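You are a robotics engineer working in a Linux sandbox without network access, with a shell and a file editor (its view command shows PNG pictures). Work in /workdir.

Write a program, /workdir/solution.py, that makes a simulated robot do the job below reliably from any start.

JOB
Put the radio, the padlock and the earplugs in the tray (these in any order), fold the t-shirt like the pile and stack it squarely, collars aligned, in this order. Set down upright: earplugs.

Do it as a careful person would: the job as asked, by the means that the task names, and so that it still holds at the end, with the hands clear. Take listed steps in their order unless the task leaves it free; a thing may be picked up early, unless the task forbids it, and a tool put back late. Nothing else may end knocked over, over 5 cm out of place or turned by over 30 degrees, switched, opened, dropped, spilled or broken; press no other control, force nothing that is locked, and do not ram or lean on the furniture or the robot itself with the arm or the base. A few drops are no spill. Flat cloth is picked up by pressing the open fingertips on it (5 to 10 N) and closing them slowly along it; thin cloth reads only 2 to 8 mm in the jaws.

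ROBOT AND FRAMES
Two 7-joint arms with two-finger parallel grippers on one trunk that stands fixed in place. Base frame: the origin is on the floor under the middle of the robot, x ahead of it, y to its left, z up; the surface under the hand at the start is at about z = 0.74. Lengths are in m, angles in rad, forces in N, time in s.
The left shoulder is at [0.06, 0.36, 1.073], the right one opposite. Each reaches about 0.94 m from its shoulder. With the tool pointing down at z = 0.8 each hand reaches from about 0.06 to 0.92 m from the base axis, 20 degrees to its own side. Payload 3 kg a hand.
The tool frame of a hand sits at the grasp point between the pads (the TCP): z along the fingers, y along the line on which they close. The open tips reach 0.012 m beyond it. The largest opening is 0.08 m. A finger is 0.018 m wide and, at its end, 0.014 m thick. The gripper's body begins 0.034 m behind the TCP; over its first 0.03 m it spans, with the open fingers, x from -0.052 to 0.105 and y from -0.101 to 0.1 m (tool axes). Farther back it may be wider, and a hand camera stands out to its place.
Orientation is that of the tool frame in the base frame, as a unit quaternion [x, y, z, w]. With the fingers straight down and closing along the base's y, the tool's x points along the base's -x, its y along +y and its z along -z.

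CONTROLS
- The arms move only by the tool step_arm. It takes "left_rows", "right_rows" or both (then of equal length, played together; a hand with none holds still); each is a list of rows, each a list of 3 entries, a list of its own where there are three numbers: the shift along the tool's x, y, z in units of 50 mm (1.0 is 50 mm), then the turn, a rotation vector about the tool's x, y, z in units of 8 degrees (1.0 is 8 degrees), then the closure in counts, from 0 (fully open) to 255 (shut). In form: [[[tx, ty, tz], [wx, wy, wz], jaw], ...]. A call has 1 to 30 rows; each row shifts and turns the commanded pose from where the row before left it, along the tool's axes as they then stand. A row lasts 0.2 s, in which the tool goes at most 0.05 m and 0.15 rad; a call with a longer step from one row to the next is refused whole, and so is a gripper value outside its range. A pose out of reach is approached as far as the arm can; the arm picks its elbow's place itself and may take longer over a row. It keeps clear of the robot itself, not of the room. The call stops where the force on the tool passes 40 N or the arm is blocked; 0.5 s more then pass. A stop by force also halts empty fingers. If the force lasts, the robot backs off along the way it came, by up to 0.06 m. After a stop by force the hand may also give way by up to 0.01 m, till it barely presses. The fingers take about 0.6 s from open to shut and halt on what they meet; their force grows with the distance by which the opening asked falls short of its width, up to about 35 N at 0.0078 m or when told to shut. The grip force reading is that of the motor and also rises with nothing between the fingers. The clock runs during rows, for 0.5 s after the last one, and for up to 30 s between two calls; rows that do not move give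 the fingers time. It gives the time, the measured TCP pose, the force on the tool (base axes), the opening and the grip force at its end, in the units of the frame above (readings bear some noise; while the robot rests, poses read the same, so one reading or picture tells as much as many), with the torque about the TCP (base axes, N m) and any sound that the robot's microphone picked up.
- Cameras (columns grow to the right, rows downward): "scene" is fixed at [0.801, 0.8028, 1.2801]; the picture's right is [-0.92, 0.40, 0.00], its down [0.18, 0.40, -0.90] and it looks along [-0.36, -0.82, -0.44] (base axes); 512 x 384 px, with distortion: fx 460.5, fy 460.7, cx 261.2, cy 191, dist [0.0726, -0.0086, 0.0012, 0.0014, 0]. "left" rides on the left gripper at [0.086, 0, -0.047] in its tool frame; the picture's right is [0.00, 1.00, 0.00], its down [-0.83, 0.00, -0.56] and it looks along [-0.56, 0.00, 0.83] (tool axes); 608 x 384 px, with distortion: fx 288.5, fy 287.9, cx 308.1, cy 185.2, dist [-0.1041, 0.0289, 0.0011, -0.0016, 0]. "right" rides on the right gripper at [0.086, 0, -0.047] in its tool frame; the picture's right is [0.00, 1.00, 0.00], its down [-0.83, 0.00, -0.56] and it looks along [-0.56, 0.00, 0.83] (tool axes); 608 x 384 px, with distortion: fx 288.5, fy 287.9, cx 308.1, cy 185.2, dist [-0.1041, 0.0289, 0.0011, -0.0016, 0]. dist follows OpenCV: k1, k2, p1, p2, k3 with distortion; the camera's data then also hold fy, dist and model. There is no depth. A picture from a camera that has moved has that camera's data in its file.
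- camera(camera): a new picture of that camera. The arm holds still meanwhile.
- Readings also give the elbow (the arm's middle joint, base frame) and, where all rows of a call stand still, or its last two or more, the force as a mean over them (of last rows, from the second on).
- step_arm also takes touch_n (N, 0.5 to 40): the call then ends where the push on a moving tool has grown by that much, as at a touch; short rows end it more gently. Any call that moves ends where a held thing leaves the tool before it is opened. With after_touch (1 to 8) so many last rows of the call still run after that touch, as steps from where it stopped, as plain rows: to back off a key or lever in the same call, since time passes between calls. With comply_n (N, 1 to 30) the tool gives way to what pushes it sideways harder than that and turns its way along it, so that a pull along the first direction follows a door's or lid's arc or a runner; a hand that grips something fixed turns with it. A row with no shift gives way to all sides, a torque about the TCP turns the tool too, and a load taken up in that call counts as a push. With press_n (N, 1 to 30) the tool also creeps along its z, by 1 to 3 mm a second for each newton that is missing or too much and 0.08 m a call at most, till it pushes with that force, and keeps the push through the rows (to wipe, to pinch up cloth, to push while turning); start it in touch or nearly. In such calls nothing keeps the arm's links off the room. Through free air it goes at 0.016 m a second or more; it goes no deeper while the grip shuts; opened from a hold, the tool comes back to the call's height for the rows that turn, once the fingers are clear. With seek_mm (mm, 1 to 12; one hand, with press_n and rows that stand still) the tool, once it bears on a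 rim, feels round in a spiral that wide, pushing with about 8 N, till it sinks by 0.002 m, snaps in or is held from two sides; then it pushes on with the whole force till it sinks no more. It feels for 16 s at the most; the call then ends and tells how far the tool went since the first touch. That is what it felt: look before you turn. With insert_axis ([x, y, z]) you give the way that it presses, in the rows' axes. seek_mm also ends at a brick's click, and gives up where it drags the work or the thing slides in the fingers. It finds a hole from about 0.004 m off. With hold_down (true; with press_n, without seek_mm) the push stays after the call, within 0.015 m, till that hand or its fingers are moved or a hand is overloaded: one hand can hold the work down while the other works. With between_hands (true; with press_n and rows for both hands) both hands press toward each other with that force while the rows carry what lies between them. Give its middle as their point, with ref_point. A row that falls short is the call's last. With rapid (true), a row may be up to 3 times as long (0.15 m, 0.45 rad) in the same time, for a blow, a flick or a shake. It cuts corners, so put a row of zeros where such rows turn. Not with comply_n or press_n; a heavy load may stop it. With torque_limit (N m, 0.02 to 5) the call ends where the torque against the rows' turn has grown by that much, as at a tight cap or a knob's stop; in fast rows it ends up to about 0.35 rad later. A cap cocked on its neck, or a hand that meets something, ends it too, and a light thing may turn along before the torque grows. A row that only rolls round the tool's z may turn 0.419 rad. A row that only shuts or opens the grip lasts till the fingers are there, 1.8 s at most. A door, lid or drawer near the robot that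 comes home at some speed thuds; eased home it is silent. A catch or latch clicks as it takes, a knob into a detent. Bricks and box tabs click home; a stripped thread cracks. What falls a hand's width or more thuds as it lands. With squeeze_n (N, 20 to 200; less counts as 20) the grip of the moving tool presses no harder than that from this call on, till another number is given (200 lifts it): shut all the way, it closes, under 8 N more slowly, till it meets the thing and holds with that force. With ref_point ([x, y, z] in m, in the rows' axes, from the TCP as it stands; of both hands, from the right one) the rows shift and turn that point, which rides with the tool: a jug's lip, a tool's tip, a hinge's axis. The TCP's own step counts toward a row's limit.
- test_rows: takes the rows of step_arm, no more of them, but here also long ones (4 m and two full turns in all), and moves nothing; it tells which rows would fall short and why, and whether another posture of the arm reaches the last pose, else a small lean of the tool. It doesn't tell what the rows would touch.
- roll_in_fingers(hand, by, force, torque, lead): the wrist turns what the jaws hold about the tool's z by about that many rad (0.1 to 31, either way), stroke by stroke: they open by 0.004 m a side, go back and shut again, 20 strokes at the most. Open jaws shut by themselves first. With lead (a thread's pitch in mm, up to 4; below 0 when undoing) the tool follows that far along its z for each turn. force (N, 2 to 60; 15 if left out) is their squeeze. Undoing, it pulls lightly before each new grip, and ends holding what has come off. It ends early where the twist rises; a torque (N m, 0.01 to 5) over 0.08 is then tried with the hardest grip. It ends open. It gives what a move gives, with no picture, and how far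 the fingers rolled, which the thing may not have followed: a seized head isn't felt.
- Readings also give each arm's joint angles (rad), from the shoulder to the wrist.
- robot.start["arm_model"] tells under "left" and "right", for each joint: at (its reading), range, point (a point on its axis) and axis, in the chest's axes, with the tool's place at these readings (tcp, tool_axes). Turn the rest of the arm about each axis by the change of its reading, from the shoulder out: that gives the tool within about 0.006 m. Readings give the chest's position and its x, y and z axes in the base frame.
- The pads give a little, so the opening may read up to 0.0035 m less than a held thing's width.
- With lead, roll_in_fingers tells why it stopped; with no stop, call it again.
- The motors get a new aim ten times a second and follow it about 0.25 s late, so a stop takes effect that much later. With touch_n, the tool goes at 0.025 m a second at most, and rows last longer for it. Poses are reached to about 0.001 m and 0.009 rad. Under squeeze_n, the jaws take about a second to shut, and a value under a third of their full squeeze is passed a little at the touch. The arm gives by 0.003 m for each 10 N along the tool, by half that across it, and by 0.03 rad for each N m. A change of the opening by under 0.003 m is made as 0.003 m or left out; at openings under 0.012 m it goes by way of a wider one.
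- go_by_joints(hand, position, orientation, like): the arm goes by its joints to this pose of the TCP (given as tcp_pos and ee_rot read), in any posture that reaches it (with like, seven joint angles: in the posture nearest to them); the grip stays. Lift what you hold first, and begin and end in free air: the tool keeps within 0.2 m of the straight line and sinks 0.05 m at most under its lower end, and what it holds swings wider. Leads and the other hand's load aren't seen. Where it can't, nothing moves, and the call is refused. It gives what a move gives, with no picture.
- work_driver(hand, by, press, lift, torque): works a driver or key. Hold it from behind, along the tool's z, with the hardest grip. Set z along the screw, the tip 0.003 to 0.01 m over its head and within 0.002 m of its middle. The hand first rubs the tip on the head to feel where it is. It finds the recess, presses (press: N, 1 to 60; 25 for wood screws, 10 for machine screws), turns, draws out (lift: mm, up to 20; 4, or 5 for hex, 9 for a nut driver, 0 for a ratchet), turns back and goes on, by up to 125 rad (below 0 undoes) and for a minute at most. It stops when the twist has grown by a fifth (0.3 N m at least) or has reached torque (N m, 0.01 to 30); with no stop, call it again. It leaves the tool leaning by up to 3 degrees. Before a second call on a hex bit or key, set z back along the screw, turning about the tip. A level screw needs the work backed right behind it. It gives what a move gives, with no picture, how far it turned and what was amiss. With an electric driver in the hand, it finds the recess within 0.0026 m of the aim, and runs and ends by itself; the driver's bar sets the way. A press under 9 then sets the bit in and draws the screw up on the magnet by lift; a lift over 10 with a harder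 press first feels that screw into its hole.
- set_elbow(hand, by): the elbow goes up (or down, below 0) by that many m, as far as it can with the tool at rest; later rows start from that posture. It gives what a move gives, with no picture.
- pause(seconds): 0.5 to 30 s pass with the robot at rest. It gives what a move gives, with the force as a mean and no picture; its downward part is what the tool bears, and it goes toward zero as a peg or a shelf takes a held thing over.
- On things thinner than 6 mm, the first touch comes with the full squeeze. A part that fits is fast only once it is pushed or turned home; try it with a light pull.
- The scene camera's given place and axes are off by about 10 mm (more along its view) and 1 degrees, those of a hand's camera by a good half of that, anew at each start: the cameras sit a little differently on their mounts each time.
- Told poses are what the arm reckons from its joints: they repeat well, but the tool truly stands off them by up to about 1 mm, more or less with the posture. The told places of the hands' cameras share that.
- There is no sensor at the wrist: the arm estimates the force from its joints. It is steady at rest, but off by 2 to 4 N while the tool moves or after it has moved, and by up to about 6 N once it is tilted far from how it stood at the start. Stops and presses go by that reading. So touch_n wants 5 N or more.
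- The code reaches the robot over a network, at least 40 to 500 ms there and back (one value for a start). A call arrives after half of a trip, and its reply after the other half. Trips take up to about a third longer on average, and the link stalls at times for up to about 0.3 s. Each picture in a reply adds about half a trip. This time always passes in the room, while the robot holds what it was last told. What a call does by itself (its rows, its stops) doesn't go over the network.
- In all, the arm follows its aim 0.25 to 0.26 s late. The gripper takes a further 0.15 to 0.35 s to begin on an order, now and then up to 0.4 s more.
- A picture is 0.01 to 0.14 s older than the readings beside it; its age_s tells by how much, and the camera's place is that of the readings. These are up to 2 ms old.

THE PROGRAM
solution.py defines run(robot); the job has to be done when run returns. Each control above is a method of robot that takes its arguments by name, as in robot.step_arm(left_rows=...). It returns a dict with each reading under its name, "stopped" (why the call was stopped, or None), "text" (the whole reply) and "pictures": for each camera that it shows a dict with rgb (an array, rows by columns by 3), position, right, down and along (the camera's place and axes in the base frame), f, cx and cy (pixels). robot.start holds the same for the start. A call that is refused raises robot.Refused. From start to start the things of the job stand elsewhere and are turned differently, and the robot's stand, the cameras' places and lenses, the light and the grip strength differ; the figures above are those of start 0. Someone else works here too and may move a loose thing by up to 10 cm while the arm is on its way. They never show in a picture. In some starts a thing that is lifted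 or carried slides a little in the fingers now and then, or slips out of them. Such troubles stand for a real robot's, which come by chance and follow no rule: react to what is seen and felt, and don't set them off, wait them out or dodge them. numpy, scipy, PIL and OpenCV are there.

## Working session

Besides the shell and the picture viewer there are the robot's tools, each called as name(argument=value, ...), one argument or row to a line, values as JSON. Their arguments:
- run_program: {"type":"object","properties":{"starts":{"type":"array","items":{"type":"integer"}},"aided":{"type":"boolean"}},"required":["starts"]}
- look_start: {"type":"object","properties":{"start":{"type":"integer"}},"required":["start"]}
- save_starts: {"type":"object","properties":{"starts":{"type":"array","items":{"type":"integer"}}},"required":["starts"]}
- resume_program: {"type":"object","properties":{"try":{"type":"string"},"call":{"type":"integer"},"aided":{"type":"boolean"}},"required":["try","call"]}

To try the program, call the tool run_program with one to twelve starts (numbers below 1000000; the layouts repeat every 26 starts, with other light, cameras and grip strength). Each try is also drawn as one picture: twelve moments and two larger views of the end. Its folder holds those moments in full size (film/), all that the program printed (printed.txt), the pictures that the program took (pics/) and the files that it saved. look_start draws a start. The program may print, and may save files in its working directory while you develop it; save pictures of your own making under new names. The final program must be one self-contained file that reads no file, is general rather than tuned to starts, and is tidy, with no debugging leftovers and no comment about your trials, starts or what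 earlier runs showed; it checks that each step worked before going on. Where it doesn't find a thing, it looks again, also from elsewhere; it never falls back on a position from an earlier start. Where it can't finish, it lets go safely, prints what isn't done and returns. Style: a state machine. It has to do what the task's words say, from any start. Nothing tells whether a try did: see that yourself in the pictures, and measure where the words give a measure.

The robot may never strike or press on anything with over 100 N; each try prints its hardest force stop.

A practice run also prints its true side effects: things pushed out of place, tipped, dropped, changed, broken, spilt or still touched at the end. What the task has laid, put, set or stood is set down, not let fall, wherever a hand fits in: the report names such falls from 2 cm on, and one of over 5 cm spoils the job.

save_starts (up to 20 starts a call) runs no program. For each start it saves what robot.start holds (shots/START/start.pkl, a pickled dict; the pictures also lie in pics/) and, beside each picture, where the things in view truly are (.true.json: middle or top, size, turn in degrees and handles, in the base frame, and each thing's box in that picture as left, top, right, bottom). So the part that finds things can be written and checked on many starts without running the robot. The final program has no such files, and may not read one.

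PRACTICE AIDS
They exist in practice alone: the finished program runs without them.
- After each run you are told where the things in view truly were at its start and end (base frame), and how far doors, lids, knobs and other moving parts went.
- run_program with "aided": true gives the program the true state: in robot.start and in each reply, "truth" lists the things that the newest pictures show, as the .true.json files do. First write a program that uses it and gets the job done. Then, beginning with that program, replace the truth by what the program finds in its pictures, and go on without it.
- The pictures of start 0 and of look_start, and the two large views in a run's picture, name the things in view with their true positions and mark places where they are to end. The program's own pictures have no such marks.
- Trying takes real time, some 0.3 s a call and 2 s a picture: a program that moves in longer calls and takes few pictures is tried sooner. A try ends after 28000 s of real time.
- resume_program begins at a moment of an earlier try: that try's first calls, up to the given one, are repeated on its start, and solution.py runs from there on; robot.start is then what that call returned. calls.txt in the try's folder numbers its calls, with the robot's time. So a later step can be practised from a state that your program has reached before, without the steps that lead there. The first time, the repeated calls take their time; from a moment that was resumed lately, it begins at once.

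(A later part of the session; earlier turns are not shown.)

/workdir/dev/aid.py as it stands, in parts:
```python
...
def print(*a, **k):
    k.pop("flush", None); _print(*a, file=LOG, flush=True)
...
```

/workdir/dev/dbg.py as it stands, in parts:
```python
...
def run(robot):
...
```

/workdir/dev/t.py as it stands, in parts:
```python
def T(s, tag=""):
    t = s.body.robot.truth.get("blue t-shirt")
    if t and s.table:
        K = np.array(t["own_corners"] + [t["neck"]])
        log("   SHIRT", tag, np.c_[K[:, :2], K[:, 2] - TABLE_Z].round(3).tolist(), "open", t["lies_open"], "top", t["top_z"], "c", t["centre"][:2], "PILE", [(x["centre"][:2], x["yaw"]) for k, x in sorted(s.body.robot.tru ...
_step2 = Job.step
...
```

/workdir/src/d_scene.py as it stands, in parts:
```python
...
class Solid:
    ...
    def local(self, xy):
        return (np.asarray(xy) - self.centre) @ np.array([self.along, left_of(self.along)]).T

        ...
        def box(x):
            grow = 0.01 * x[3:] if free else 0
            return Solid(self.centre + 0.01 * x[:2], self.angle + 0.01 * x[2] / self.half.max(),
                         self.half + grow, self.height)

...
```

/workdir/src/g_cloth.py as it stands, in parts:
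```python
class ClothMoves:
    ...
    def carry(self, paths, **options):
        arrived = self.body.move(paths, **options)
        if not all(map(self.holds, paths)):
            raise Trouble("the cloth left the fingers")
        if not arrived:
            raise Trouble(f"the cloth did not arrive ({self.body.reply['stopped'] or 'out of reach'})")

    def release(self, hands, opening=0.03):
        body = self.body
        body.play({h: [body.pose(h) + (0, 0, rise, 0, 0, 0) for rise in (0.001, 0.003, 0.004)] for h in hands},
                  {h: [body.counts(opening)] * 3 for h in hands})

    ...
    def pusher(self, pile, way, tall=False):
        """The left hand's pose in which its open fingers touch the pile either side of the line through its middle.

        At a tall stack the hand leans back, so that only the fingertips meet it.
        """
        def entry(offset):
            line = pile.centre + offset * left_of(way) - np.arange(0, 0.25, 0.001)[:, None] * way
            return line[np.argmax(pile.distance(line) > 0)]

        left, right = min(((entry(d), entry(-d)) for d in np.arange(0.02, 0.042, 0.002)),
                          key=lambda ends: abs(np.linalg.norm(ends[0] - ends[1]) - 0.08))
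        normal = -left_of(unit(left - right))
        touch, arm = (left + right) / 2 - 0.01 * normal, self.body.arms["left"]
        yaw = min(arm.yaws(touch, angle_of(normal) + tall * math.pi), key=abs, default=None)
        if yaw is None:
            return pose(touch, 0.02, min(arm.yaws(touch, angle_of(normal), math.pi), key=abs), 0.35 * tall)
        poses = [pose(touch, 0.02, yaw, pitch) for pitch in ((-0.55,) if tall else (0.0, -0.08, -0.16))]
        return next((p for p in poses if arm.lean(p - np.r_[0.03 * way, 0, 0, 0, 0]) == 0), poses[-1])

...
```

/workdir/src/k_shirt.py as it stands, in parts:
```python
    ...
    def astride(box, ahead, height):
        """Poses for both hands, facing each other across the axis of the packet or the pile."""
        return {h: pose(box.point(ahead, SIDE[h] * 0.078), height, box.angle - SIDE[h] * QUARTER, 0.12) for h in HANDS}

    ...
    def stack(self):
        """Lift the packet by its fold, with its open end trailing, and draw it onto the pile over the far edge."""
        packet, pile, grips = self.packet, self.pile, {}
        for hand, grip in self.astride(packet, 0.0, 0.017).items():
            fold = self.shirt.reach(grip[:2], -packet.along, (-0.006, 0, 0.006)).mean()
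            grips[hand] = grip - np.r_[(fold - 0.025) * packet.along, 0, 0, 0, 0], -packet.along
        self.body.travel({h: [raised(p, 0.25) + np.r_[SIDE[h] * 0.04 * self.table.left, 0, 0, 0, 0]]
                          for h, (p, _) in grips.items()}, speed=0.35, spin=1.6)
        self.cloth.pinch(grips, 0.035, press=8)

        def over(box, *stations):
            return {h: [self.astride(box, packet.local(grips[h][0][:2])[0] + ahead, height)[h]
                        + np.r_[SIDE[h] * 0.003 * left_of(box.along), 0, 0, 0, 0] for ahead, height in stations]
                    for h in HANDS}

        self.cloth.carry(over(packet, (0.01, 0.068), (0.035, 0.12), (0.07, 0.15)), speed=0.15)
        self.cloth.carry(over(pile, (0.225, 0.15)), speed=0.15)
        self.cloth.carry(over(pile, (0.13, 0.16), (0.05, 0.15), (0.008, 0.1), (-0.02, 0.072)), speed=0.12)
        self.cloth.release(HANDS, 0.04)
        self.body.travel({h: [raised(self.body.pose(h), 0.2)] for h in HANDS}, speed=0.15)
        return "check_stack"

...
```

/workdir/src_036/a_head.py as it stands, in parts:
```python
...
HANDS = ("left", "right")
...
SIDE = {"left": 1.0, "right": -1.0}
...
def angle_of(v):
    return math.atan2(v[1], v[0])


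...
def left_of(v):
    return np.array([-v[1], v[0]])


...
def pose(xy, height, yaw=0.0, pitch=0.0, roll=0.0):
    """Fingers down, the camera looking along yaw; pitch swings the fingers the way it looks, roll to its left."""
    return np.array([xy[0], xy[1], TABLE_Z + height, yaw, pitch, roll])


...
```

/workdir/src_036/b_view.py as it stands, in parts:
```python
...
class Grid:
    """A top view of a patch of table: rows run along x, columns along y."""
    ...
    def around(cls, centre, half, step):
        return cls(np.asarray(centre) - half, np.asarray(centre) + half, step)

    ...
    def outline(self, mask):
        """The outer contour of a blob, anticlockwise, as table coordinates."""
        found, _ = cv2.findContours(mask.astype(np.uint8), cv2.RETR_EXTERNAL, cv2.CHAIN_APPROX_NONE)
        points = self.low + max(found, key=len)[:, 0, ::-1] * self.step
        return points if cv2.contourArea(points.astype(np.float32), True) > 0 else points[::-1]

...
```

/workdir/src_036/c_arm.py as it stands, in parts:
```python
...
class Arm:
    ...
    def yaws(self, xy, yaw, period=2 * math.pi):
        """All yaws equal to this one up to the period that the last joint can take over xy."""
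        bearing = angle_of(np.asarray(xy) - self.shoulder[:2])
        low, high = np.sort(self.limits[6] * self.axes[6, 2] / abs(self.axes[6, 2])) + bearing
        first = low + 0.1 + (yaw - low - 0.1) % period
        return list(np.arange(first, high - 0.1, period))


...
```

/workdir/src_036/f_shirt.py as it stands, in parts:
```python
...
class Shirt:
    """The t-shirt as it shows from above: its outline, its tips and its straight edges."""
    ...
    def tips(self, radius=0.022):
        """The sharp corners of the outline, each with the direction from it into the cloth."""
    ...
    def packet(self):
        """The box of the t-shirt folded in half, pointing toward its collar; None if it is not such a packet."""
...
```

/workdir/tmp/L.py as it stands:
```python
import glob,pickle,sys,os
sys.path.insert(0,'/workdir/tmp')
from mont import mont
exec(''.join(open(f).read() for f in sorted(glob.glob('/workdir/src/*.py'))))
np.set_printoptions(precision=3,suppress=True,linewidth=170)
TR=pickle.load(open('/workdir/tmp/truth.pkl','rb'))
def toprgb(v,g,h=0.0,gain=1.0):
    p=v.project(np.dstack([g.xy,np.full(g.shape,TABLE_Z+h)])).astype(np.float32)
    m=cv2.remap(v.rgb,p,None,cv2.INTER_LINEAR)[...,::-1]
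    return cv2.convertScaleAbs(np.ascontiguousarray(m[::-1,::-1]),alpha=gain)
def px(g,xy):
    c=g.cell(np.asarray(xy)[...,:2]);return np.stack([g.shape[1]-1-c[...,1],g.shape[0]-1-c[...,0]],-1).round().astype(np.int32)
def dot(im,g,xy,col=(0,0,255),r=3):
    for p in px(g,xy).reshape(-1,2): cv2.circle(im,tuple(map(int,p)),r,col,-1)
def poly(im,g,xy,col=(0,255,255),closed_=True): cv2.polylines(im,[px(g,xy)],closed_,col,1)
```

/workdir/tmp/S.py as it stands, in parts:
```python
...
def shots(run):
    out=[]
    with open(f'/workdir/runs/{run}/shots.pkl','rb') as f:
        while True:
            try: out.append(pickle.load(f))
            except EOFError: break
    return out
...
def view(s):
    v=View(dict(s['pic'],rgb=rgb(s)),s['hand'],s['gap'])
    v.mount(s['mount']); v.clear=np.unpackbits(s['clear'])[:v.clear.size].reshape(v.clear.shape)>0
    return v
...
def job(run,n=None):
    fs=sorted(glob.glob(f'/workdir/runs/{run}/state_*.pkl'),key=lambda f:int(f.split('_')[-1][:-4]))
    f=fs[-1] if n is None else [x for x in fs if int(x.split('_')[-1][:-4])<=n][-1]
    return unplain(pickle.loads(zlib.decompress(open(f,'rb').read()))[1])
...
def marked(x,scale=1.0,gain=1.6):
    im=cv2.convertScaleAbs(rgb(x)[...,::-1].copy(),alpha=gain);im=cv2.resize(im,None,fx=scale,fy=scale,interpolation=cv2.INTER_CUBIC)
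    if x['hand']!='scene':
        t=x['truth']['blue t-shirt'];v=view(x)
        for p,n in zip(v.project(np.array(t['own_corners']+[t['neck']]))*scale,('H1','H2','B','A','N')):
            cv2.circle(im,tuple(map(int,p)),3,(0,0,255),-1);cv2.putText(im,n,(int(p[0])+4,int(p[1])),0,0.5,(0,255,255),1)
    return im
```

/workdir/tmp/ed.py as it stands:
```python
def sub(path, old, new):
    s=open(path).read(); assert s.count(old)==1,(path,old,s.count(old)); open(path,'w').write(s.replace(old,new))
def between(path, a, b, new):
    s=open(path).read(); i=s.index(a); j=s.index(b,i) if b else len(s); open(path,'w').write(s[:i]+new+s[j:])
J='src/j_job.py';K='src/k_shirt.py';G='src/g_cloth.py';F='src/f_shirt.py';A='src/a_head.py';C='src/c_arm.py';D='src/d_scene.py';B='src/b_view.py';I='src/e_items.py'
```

View /workdir/tmp/a.png

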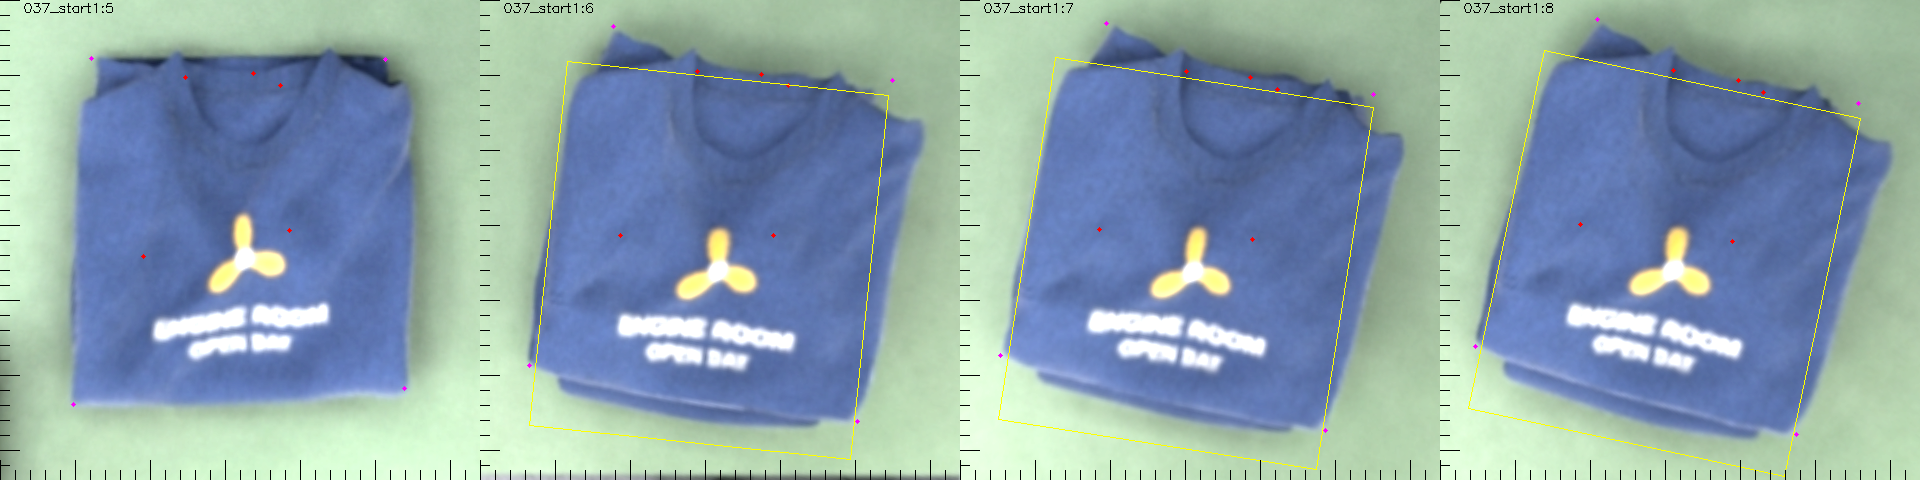

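```bash
cd /workdir; export PYTHONPATH=$PYTHONPATH:tmp; python3 - <<'E'
from ed import *
sub(G,'''            return pose(touch, 0.02, min(arm.yaws(touch, angle_of(normal), math.pi), key=abs), 0.35 * tall)
        poses = [pose(touch, 0.02, yaw, pitch) for pitch in ((-0.55,) if tall else (0.0, -0.08, -0.16))]''',
'''            return pose(touch, 0.018, min(arm.yaws(touch, angle_of(normal), math.pi), key=abs), 0.3 * tall)
        poses = [pose(touch, 0.018, yaw, pitch) for pitch in ((-0.35,) if tall else (0.0, -0.08, -0.16))]''')
between(K,'''        def over(box, *stations):''','''        self.cloth.release(HANDS, 0.04)''','''        def over(box, *stations):
            return {h: [self.astride(box, packet.local(grips[h][0][:2])[0] + ahead, height)[h]
                        + np.r_[(left + SIDE[h] * 0.003) * left_of(box.along), 0, 0, 0, 0]
                        for ahead, left, height in stations] for h in HANDS}

        self.cloth.carry(over(packet, (0.01, 0, 0.068), (0.035, 0, 0.12), (0.07, 0, 0.15)), speed=0.15)
        self.cloth.carry(over(pile, (0.225, 0.02, 0.15)), speed=0.15)
        self.cloth.carry(over(pile, (0.13, 0.02, 0.16), (0.045, 0.01, 0.15), (0.0, 0, 0.1), (-0.028, 0, 0.072)), speed=0.12)
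''')
E
ls runs | tr '\n' ' '; cat tmp/lg.sh tmp/M.py tmp/z1.py; tmp/lg.sh 016_start10 read_shirt 200 | head -60
```

```text
003_start4 004_start0 004_start1 004_start12 004_start15 004_start17 004_start18 004_start19 004_start21 004_start25 004_start5 004_start6 004_start9 005_start12 005_start16 005_start17 005_start22 005_start25 005_start3 006_start9 007_start0 007_start1 007_start10 007_start11 007_start2 007_start3 007_start4 007_start5 007_start6 007_start7 007_start8 007_start9 008_start1 008_start12 008_start2 008_start22 008_start3 008_start9 009_start1 009_start12 009_start2 009_start22 009_start3 009_start9 010_start1 010_start12 010_start18 010_start2 010_start22 010_start9 011_start12 012_start12 013_start12 014_start12 015_start0 015_start1 015_start10 015_start11 015_start19 015_start9 016_start0 016_start1 016_start10 016_start12 016_start5 016_start9 017_start1 018_start1 019_start1 020_start1 021_start1 022_start1 023_start1 024_start1 025_start1 026_start1 027_start1 028_start1 029_start1 030_start1 031_start1 032_start1 033_start1 034_start1 035_start1 036_start1 037_start1 #!/bin/bash
# lg.sh run from-state : compact log
sed -n "/STATE $2/,\$p" runs/$1/log.txt | grep -v " look " | sed -e 's/ step / /; s/{.rapid.: True}/R/; s/the commanded pose.*//; s/  */ /g; s/\. / /g; s/\.\]/]/g' | cut -c1-${3:-190}
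from S import *
# M.py cols scale run:idx,idx ...  (marked with truth)
ims=[];labs=[]
for a in sys.argv[3:]:
    r,i=a.split(':');S=shots(r)
    if i[0].isalpha(): i=','.join(str(k) for k,x in enumerate(S) if x['state'] in i.split(',') or x['state']+'/'+x['hand'][0] in i.split(',')) or '9999'
    idx=range(*[int(x) if x else len(S) for x in i.split('..')]) if '..' in i else map(int,i.split(','))
    for k in idx:
        if k<len(S):
            x=S[k]
            ims.append(marked(x,1.0,1.4) if 'blue t-shirt' in x['truth'] else cv2.convertScaleAbs(rgb(x)[...,::-1].copy(),alpha=1.4));labs.append(f"{r[4:]} {k} #{x['n']} {x['state']} {x['hand'][0]}")
mont(ims,'tmp/a.png',int(sys.argv[1]),float(sys.argv[2]),labs)
from S import *
S=shots(sys.argv[1]); ims=[]
for i in sys.argv[2:]:
    x=S[int(i)]; im=rgb(x)[...,::-1]
    print(i,x['hand'],x['n'],x['state'])
    im=cv2.resize(im,None,fx=1.6,fy=1.6,interpolation=cv2.INTER_CUBIC); im=cv2.convertScaleAbs(im,alpha=1.3 if x['hand']=='scene' else 1)
    ims.append(cv2.copyMakeBorder(im,0,0,0,973-im.shape[1],0))
if len(ims)%2: ims.append(ims[0]*0)
cv2.imwrite('tmp/a.png',np.vstack([np.hstack(ims[i:i+2]) for i in range(0,len(ims),2)]))
STATE read_shirt after #56 cpu 13.2
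 #57 [106.4|220] n=1 r:[ 0.655 -0.295 0.87 ] g56.0 F[-1 -1 -0] 
 #58 [107.2|221] n=1 r:[ 0.656 -0.294 0.911] g56.0 F[ 0 1 -0] 
 #59 [110.9|224] go_b n= {'hand': 'right'} l:[0.36 0.63 1.08] g80.1 F[-0 2 -0] r:[ 0.518 -0.143 1.19 ] g56.0 F[-0 -1 0] 
 #60 [113.4|228] go_b n= {'hand': 'left'} l:[0.518 0.237 1.19 ] g80.1 F[ 1 1 -1] r:[ 0.518 -0.143 1.19 ] g56.0 F[ 0 0 -1] 
 SHIRT -> take_tip [[0.534, 0.109, 0.002], [0.596, 0.054, 0.004], [0.59, -0.003, 0.001], [0.562, 0.175, 0.001], [0.706, 0.048, 0.009]] open 0.18 top 0.828 c [0.609, 0.081] PILE [([0.618, 0.471], -103.
 area 0.0306 sheet None packet None drag None pile (array([0.612, 0.465]), array([0.22 , 0.198]), np.float64(-0.24))
STATE take_tip after #62 cpu 13.6
 #63 [116.4|234] go_b n= {'hand': 'left'} l:[0.42 0.4 1.08] g80.1 F[-1 -1 0] r:[ 0.518 -0.143 1.19 ] g56.0 F[ 2 -2 -1] 
 #64 [118.7|237] go_b n= {'hand': 'right'} l:[0.42 0.4 1.08] g80.1 F[0 0 1] r:[0.608 0.075 1.04 ] g56.0 F[-1 -0 -0] 
 #66 [121.0|245] n=6 R r:[0.698 0.034 0.8 ] g29.7 F[-1 1 -1] 
 #67 [122.0|256] n=2 r:[0.698 0.034 0.762] g30.1 F[1 1 0] 
 #68 [125.2|295] n=11 {'press_n': 7} r:[0.7 0.034 0.757] g2.4 F[-0 -1 8] 
 #69 [129.2|354] n=17 R r:[ 0.507 -0.184 0.816] g2.1 F[-0 1 -0] 
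STATE take_second after #69 cpu 14.1
 #70 [131.2|384] n=6 R l:[0.627 0.086 0.96 ] g80.1 F[-0 1 1] 
TROUBLE take_second the t-shirt is not in view line 1552
 #72 [134.8|429] n=2 {'touch_n': 6} r:[ 0.507 -0.184 0.761] g2.1 F[-1 1 2] stopped in row 2 (right hand): the force on the tool changed by as muc
 #73 [136.4|445] n=3 r:[ 0.506 -0.185 0.76 ] g22.0 F[-1 1 0] 
 #74 [138.2|470] n=6 r:[ 0.506 -0.185 0.89 ] g22.0 F[-1 -0 -1] 
STATE read_shirt after #74 cpu 14.5
 #75 [140.8|489] n=5 R l:[0.519 0.236 1.19 ] g80.1 F[-0 2 0] r:[ 0.518 -0.145 1.19 ] g80.1 F[ 0 -0 -0] 
TROUBLE read_shirt the t-shirt is not in view line 1504
 SHIRT -> read_shirt [[0.393, -0.19, -0.739], [0.36, -0.246, -0.738], [0.325, -0.091, -0.682], [0.337, -0.051, -0.739], [0.157, -0.108, -0.69]] open 0.25 top 0.075 c [0.31, -0.149] PILE [([0.618, 0.47
 area 0.0306 sheet None packet None drag None pile (array([0.612, 0.465]), array([0.22 , 0.198]), np.float64(-0.24))
STATE read_shirt after #77 cpu 14.9
 #78 [143.2|507] n=1 R l:[0.517 0.238 1.19 ] g80.1 F[ 0 0 -1] r:[ 0.518 -0.143 1.19 ] g80.1 F[0 1 0] 
TROUBLE read_shirt the t-shirt is not in view line 1504
 SHIRT -> read_shirt [[0.393, -0.19, -0.739], [0.36, -0.246, -0.738], [0.325, -0.091, -0.682], [0.337, -0.051, -0.739], [0.157, -0.108, -0.69]] open 0.25 top 0.075 c [0.31, -0.149] PILE [([0.618, 0.47
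 area 0.0306 sheet None packet None drag None pile (array([0.612, 0.465]), array([0.22 , 0.198]), np.float64(-0.24))
STATE read_shirt after #80 cpu 15.4
 #81 [144.7|520] n=1 R l:[0.518 0.237 1.191] g80.1 F[3 0 1] r:[ 0.518 -0.143 1.19 ] g80.1 F[ 0 1 -0] 
TROUBLE read_shirt the t-shirt is not in view line 1504
 SHIRT -> read_shirt [[0.393, -0.19, -0.739], [0.36, -0.246, -0.738], [0.325, -0.091, -0.682], [0.337, -0.051, -0.739], [0.157, -0.108, -0.69]] open 0.25 top 0.075 c [0.31, -0.149] PILE [([0.618, 0.47
 area 0.0306 sheet None packet None drag None pile (array([0.612, 0.465]), array([0.22 , 0.198]), np.float64(-0.24))
STATE read_shirt after #83 cpu 15.9
 #84 [146.4|533] n=1 R l:[0.518 0.236 1.189] g80.1 F[-0 1 1] r:[ 0.518 -0.143 1.19 ] g80.1 F[ 1 2 -0] 
TROUBLE read_shirt the t-shirt is not in view line 1504
 SHIRT -> read_shirt [[0.393, -0.19, -0.739], [0.36, -0.246, -0.738], [0.325, -0.091, -0.682], [0.337, -0.051, -0.739], [0.157, -0.108, -0.69]] open 0.25 top 0.075 c [0.31, -0.149] PILE [([0.618, 0.47
 area 0.0306 sheet None packet None drag None pile (array([0.612, 0.465]), array([0.22 , 0.198]), np.float64(-0.24))
STATE read_shirt after #86 cpu 16.4
 #87 [147.9|546] n=1 R l:[0.518 0.238 1.19 ] g80.1 F[0 1 0] r:[ 0.518 -0.143 1.19 ] g80.1 F[ 1 2 -0] 
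TROUBLE read_shirt the t-shirt is not in view line 1504
 SHIRT -> read_shirt [[0.393, -0.19, -0.739], [0.36, -0.246, -0.738], [0.325, -0.091, -0.682], [0.337, -0.051, -0.739], [0.157, -0.108, -0.69]] open 0.25 top 0.075 c [0.31, -0.149] PILE [([0.618, 0.47
 area 0.0306 sheet None packet None drag None pile (array([0.612, 0.465]), array([0.22 , 0.198]), np.float64(-0.24))
STATE read_shirt after #89 cpu 16.8
 #90 [149.4|563] n=1 R l:[0.518 0.236 1.19 ] g80.1 F[3 2 0] r:[ 0.518 -0.143 1.19 ] g80.1 F[ 0 1 -1] 
TROUBLE read_shirt the t-shirt is not in view line 1504
 SHIRT -> read_shirt [[0.393, -0.19, -0.739], [0.36, -0.246, -0.738], [0.325, -0.091, -0.682], [0.337, -0.051, -0.739], [0.157, -0.108, -0.69]] open 0.25 top 0.075 c [0.31, -0.149] PILE [([0.618, 0.47
 area 0.0306 sheet None packet None drag None pile (array([0.612, 0.465]), array([0.22 , 0.198]), np.float64(-0.24))
STATE read_shirt after #92 cpu 17.3
 #93 [151.0|581] n=1 R l:[0.519 0.236 1.189] g80.1 F[-0 -1 2] r:[ 0.518 -0.143 1.191] g80.1 F[ 0 2 -3] 
TROUBLE read_shirt the t-shirt is not in view line 1504
 SHIRT -> read_shirt [[0.393, -0.19, -0.739], [0.36, -0.246, -0.738], [0.325, -0.091, -0.682], [0.337, -0.051, -0.739], [0.157, -0.108, -0.69]] open 0.25 top 0.075 c [0.31, -0.149] PILE [([0.618, 0.47
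 area 0.0306 sheet None packet None drag None pile (array([0.612, 0.465]), array([0.22 , 0.198]), np.float64(-0.24))
STATE read_shirt after #95 cpu 17.7
 #96 [152.5|594] n=1 R l:[0.518 0.237 1.19 ] g80.1 F[ 0 -0 -0] r:[ 0.518 -0.143 1.19 ] g80.1 F[ 1 1 -4] 
TROUBLE read_shirt the t-shirt is not in view line 1504
 SHIRT -> read_shirt [[0.393, -0.19, -0.739], [0.36, -0.246, -0.738], [0.325, -0.091, -0.682], [0.337, -0.051, -0.739], [0.157, -0.108, -0.69]] open 0.25 top 0.075 c [0.31, -0.149] PILE [([0.618, 0.47
 area 0.0306 sheet None packet None drag None pile (array([0.612, 0.465]), array([0.22 , 0.198]), np.float64(-0.24))
```

```bash
cd /workdir; export PYTHONPATH=$PYTHONPATH:tmp; cat > tmp/H.py <<'E'
from S import *
# H.py cols size state run... : top views of looks in a state, with tips
cols,size,state=int(sys.argv[1]),int(sys.argv[2]),sys.argv[3].split(','); ims=[]
for a in sys.argv[4:]:
    r,*f=a.split(':')
    try: S=shots(r); j=job(r)
    except Exception as e: print(r,e); continue
    S=[(k,x) for k,x in enumerate(S) if x['state'] in state and x['hand']!='scene']
    if f: S=[S[int(i)] for i in f[0].split(',') if int(i)<len(S)]
    for k,x in S:
        t=x['truth'].get('blue t-shirt'); c=np.array(t['centre'][:2]); half=0.17 if t['lies_open']<0.22 else 0.3
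        g=Grid.around(c,half-1e-6,2*half/size); v=view(x); im=toprgb(v,g,0.006)
        im=cv2.convertScaleAbs(im,alpha=150/max(40,np.median(im[size//3:-size//3,size//3:-size//3,0]))*1.15)
        try:
            sh=Shirt([v],j.table,c,[j.tray,j.pile],0.006); poly(im,g,sh.outline[::3],(0,255,255))
            for tip,into in sh.tips(): dot(im,g,tip,(0,255,0),4)
        except Trouble as e: print(e)
        for p,n in zip(t['own_corners']+[t['neck']],('H1','H2','B','A','N')):
            dot(im,g,np.array(p),(0,0,255),2); q=px(g,np.array(p)); cv2.putText(im,n,(int(q[0])+3,int(q[1])),0,0.4,(0,0,255),1)
        cv2.putText(im,f"{r} {k} {x['hand'][0]} {c.round(2)}",(3,12),0,0.42,(0,0,0),1); ims.append(im[:size,:size])
while len(ims)%cols: ims.append(np.zeros_like(ims[0]))
cv2.imwrite('tmp/a.png',np.vstack([np.hstack(ims[i:i+cols]) for i in range(0,len(ims),cols)]))
E
python3 tmp/H.py 5 360 take_tip $(ls runs | grep -E "^01[056]_" | sed 's/$/:0/')
```

```text
(no output)
```

View /workdir/tmp/a.png

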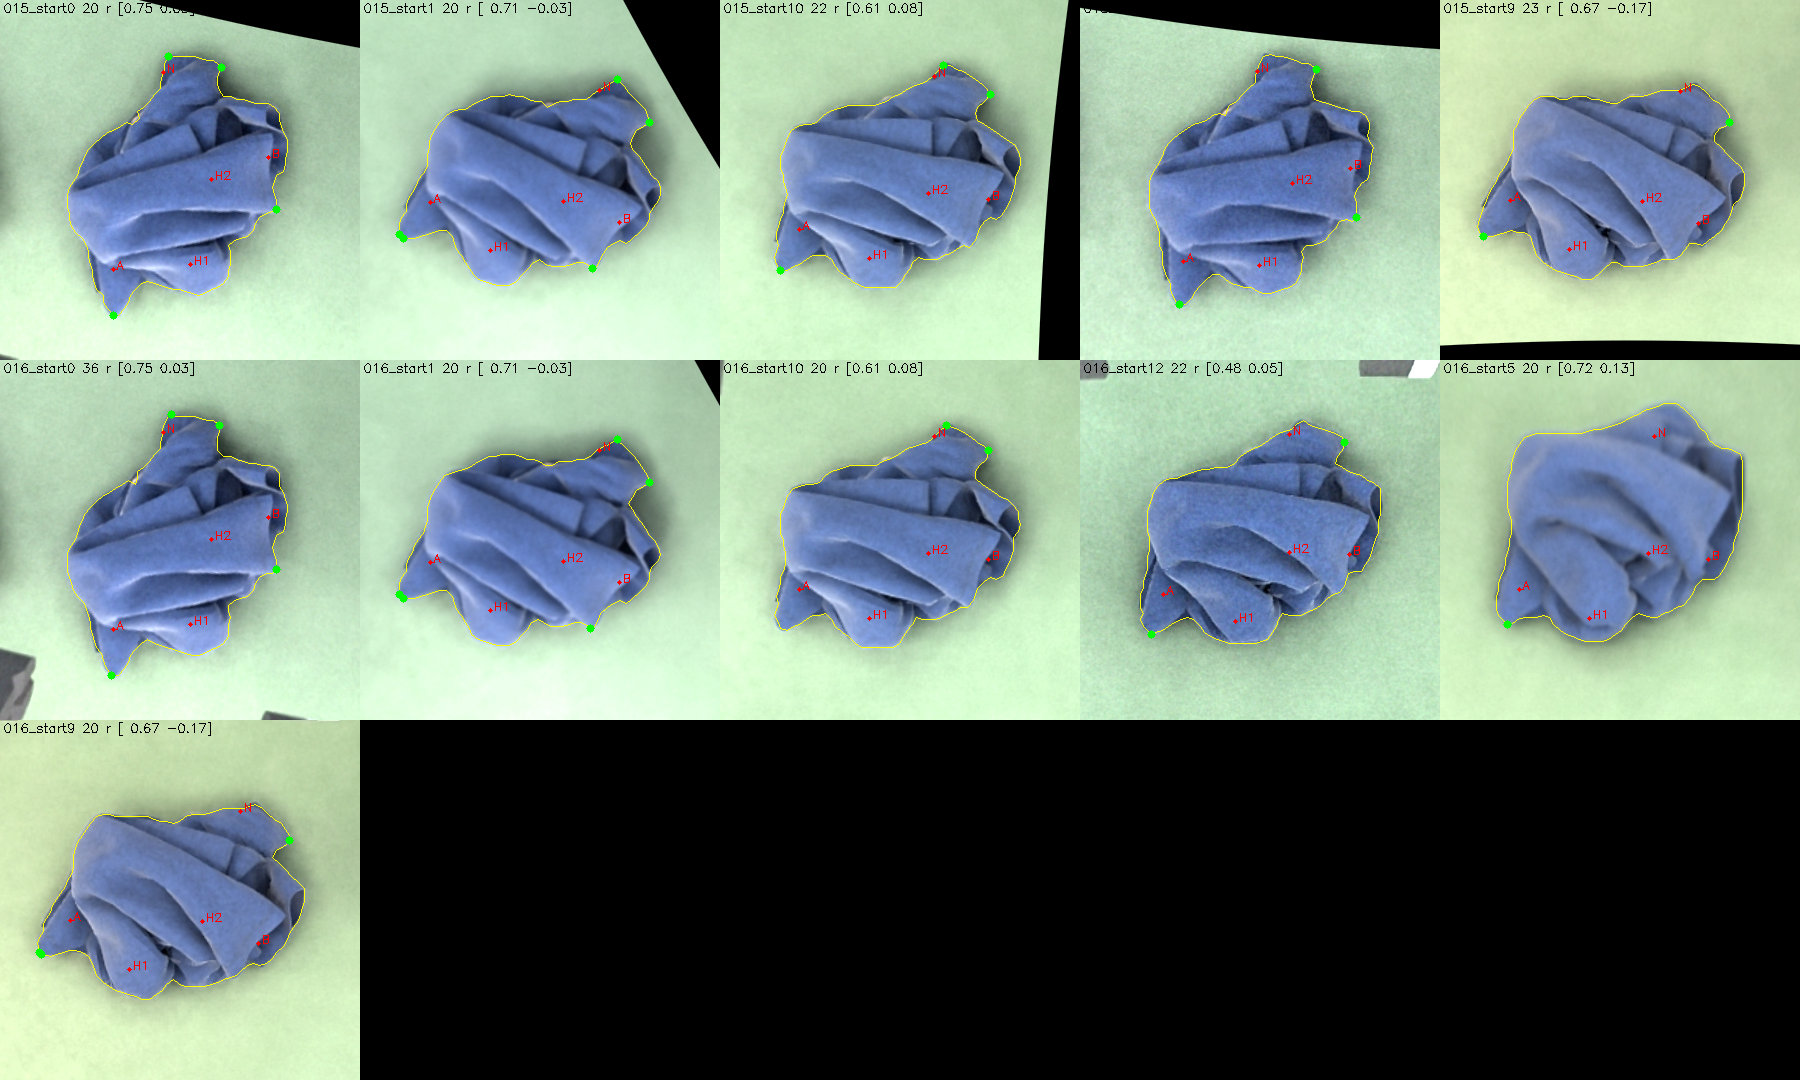

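```bash
cd /workdir; grep -H "TROUBLE" runs/*/log.txt | grep -v "not in view" | sed 's/runs\///; s/\/log.txt:TROUBLE//' | cut -c1-150 | head -80; grep -H -i "left the\|slip" runs/*/log.txt | grep -v TROUBLE | cut -c1-260 | head -30
```

```text
008_start1 hem the arm did not get there (stopped in row 7 (left hand): the arm was blocked (arm near the other arm); the commanded pose is now the me
008_start12 pick_item no free way to the radio line 1162
008_start12 pick_item no free way to the radio line 1162
008_start12 pick_item no free way to the radio line 1162
008_start12 pick_item no free way to the radio line 1162
008_start12 pick_item no free way to the radio line 1162
008_start12 pick_item no free way to the radio line 1162
008_start12 pick_item no free way to the radio line 1162
008_start12 pick_item no free way to the radio line 1162
008_start12 pick_item no free way to the radio line 1162
008_start12 pick_item no free way to the radio line 1162
008_start12 pick_item no free way to the radio line 1162
008_start12 pick_item no free way to the radio line 1162
008_start12 pick_item no free way to the radio line 1162
008_start2 hem the arm did not get there (out of reach) line 1396
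008_start22 pick_item no free way to the radio line 1162
008_start22 pick_item no free way to the radio line 1162
008_start22 pick_item no free way to the radio line 1162
008_start22 pick_item no free way to the radio line 1162
008_start22 pick_item no free way to the radio line 1162
008_start22 pick_item no free way to the radio line 1162
008_start22 pick_item no free way to the radio line 1162
008_start22 pick_item no free way to the radio line 1162
008_start22 pick_item no free way to the radio line 1162
008_start22 pick_item no free way to the radio line 1162
008_start22 pick_item no free way to the radio line 1162
008_start22 pick_item no free way to the radio line 1162
008_start22 pick_item no free way to the radio line 1162
008_start3 hem the arm did not get there (out of reach) line 1396
008_start9 hem the arm did not get there (out of reach) line 1396
009_start12 pick_item it found no way there; nothing moved line 1167
009_start12 pick_item it found no way there; nothing moved line 1167
009_start12 pick_item it found no way there; nothing moved line 1167
009_start12 pick_item it found no way there; nothing moved line 1167
009_start12 pick_item it found no way there; nothing moved line 1167
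009_start12 pick_item it found no way there; nothing moved line 1167
009_start12 pick_item it found no way there; nothing moved line 1167
009_start12 pick_item it found no way there; nothing moved line 1167
009_start12 pick_item it found no way there; nothing moved line 1167
009_start12 pick_item it found no way there; nothing moved line 1167
009_start12 pick_item it found no way there; nothing moved line 1167
009_start22 pick_item the fingers met something beside the radio line 1180
009_start22 pick_item the fingers met something beside the radio line 1180
009_start22 pick_item the fingers met something beside the radio line 1180
009_start22 pick_item the fingers met something beside the radio line 1180
009_start22 pick_item the fingers met something beside the radio line 1180
009_start22 pick_item the fingers met something beside the radio line 1180
009_start22 pick_item the fingers met something beside the radio line 1180
009_start22 pick_item the fingers met something beside the radio line 1180
009_start22 pick_item the fingers met something beside the radio line 1180
009_start22 pick_item the fingers met something beside the radio line 1180
009_start22 pick_item the fingers met something beside the radio line 1180
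009_start22 pick_item the fingers met something beside the radio line 1180
009_start22 pick_item the fingers met something beside the radio line 1180
009_start3 pick_item the fingers met something beside the radio line 1180
009_start3 place_item the padlock did not arrive line 1201
009_start3 sleeves the arm did not get there (stopped in row 2 (right hand): the arm was blocked; the commanded pose is now the measured one) line 144
010_start1 pick_item the radio is not in the grip line 1268
010_start1 half the arm did not get there (out of reach) line 1551
010_start18 fold_sides the arm did not get there (stopped in row 1 (left hand): the arm was blocked; the commanded pose is now the measured one) line 
015_start0 shake_out the fingers took no cloth line 1527
015_start10 pick_item the fingers met something beside the radio line 1381
015_start19 take_tip the arm did not get there (stopped in row 12 (right hand): the force on the tool passed its limit at 40 N (the readings are from 
015_start19 read_shirt the arm did not get there (stopped in row 2 (right hand): the arm was blocked; the commanded pose is now the measured one) line
015_start19 read_shirt the arm did not get there (stopped in row 2 (right hand): the arm was blocked (forearm on something outside); the commanded pos
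015_start19 read_shirt the arm did not get there (stopped in row 2 (right hand): the arm was blocked (forearm on something outside); the commanded pos
015_start19 read_shirt the arm did not get there (stopped in row 2 (right hand): the arm was blocked (forearm on something outside); the commanded pos
015_start19 read_shirt the arm did not get there (stopped in row 2 (right hand): the arm was blocked (forearm on something outside); the commanded pos
015_start19 read_shirt the arm did not get there (stopped in row 2 (right hand): the arm was blocked; the commanded pose is now the measured one) line
015_start19 read_shirt the arm did not get there (stopped in row 2 (right hand): the arm was blocked; the commanded pose is now the measured one) line
015_start19 read_shirt the arm did not get there (out of reach) line 1473
015_start19 read_shirt the arm did not get there (out of reach) line 1473
015_start19 read_shirt the arm did not get there (out of reach) line 1473
015_start19 read_shirt the arm did not get there (stopped in row 2 (right hand): the arm was blocked; the commanded pose is now the measured one) line
015_start19 read_shirt the arm did not get there (stopped in row 2 (right hand): the arm was blocked; the commanded pose is now the measured one) line
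015_start19 read_shirt the arm did not get there (stopped in row 2 (right hand): the arm was blocked; the commanded pose is now the measured one) line
015_start9 pick_item the fingers met something beside the radio line 1381
016_start0 place_item the earplugs did not arrive line 1433
016_start0 pick_item the earplugs is not in the grip line 1415
016_start0 pick_item the earplugs is not in the grip line 1415
runs/005_start16/log.txt:[10.5|14s] move stopped in row 4 (right hand): the held thing left the tool; the commanded pose is now the l:[0.45 0.3  1.3 ] g80.0 F[-2.  1.  0.] r:[ 0.552 -0.14   0.869] g0.0 F[-1.  1.  2.]
runs/008_start1/log.txt:  #75 [126.1|455] step n=13  l:[0.667 0.157 0.85 ] g0.0 F[-1.  1. -1.] r:[ 0.669 -0.327  0.852] g2.8 F[ 1.  0. -1.] stopped in row 11 (left hand): the held thing left the tool; the comma
runs/009_start2/log.txt:  #104 [192.6|663] step n=6  l:[0.769 0.275 0.777] g6.8 F[-0.  0.  2.] r:[ 0.762 -0.251  0.776] g0.0 F[-1. -2. -2.] stopped in row 6 (right hand): the held thing left the tool; the comma
runs/009_start3/log.txt:  #44 [75.8|124] step n=17  r:[ 0.564 -0.17   0.857] g13.7 F[ 1.  1. -0.] stopped in row 4 (right hand): the held thing left the tool; the comma
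runs/010_start2/log.txt:  #71 [135.5|425] step n=4 {'touch_n': 5} l:[0.437 0.257 1.168] g2.4 F[-2. -0.  2.] r:[ 0.439 -0.257  1.171] g0.0 F[-1. -1.  0.] stopped in row 2 (right hand): the held thing left the tool; the comma
runs/010_start22/log.txt:  #71 [138.0|451] step n=4 {'touch_n': 5} l:[0.41  0.298 1.169] g3.1 F[-1. -1. -2.] r:[ 0.409 -0.221  1.17 ] g0.0 F[-0.  1. -1.] stopped in row 2 (right hand): the held thing left the tool; the comma
runs/016_start0/log.txt:  #51 [96.4|160] step n=20  r:[ 0.681 -0.293  0.871] g0.0 F[ 1. -0.  1.] stopped in row 19 (right hand): the held thing left the tool; the comm
runs/016_start0/log.txt:  #159 [272.7|737] step n=7 {'rapid': True} l:[0.783 0.109 1.231] g3.2 F[ 1.  2. -2.] r:[ 0.783 -0.2    1.23 ] g0.0 F[ 1. -0.  3.] stopped in row 4 (right hand): the held thing left the tool; the comma
runs/016_start12/log.txt:  #35 [71.2|115] step n=3  r:[ 0.368 -0.081  0.856] g0.0 F[-0. -0. -0.] stopped in row 3 (right hand): the held thing left the tool; the comma
```

```bash
cd /workdir; export PYTHONPATH=$PYTHONPATH:tmp; python3 tmp/V.py 5 380 016_start12:1..4 016_start0:1..3 016_start1:1..3 016_start5:1..3 016_start9:1..3 015_start10:1..3 015_start11:1..3
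```

```text
(no output)
```

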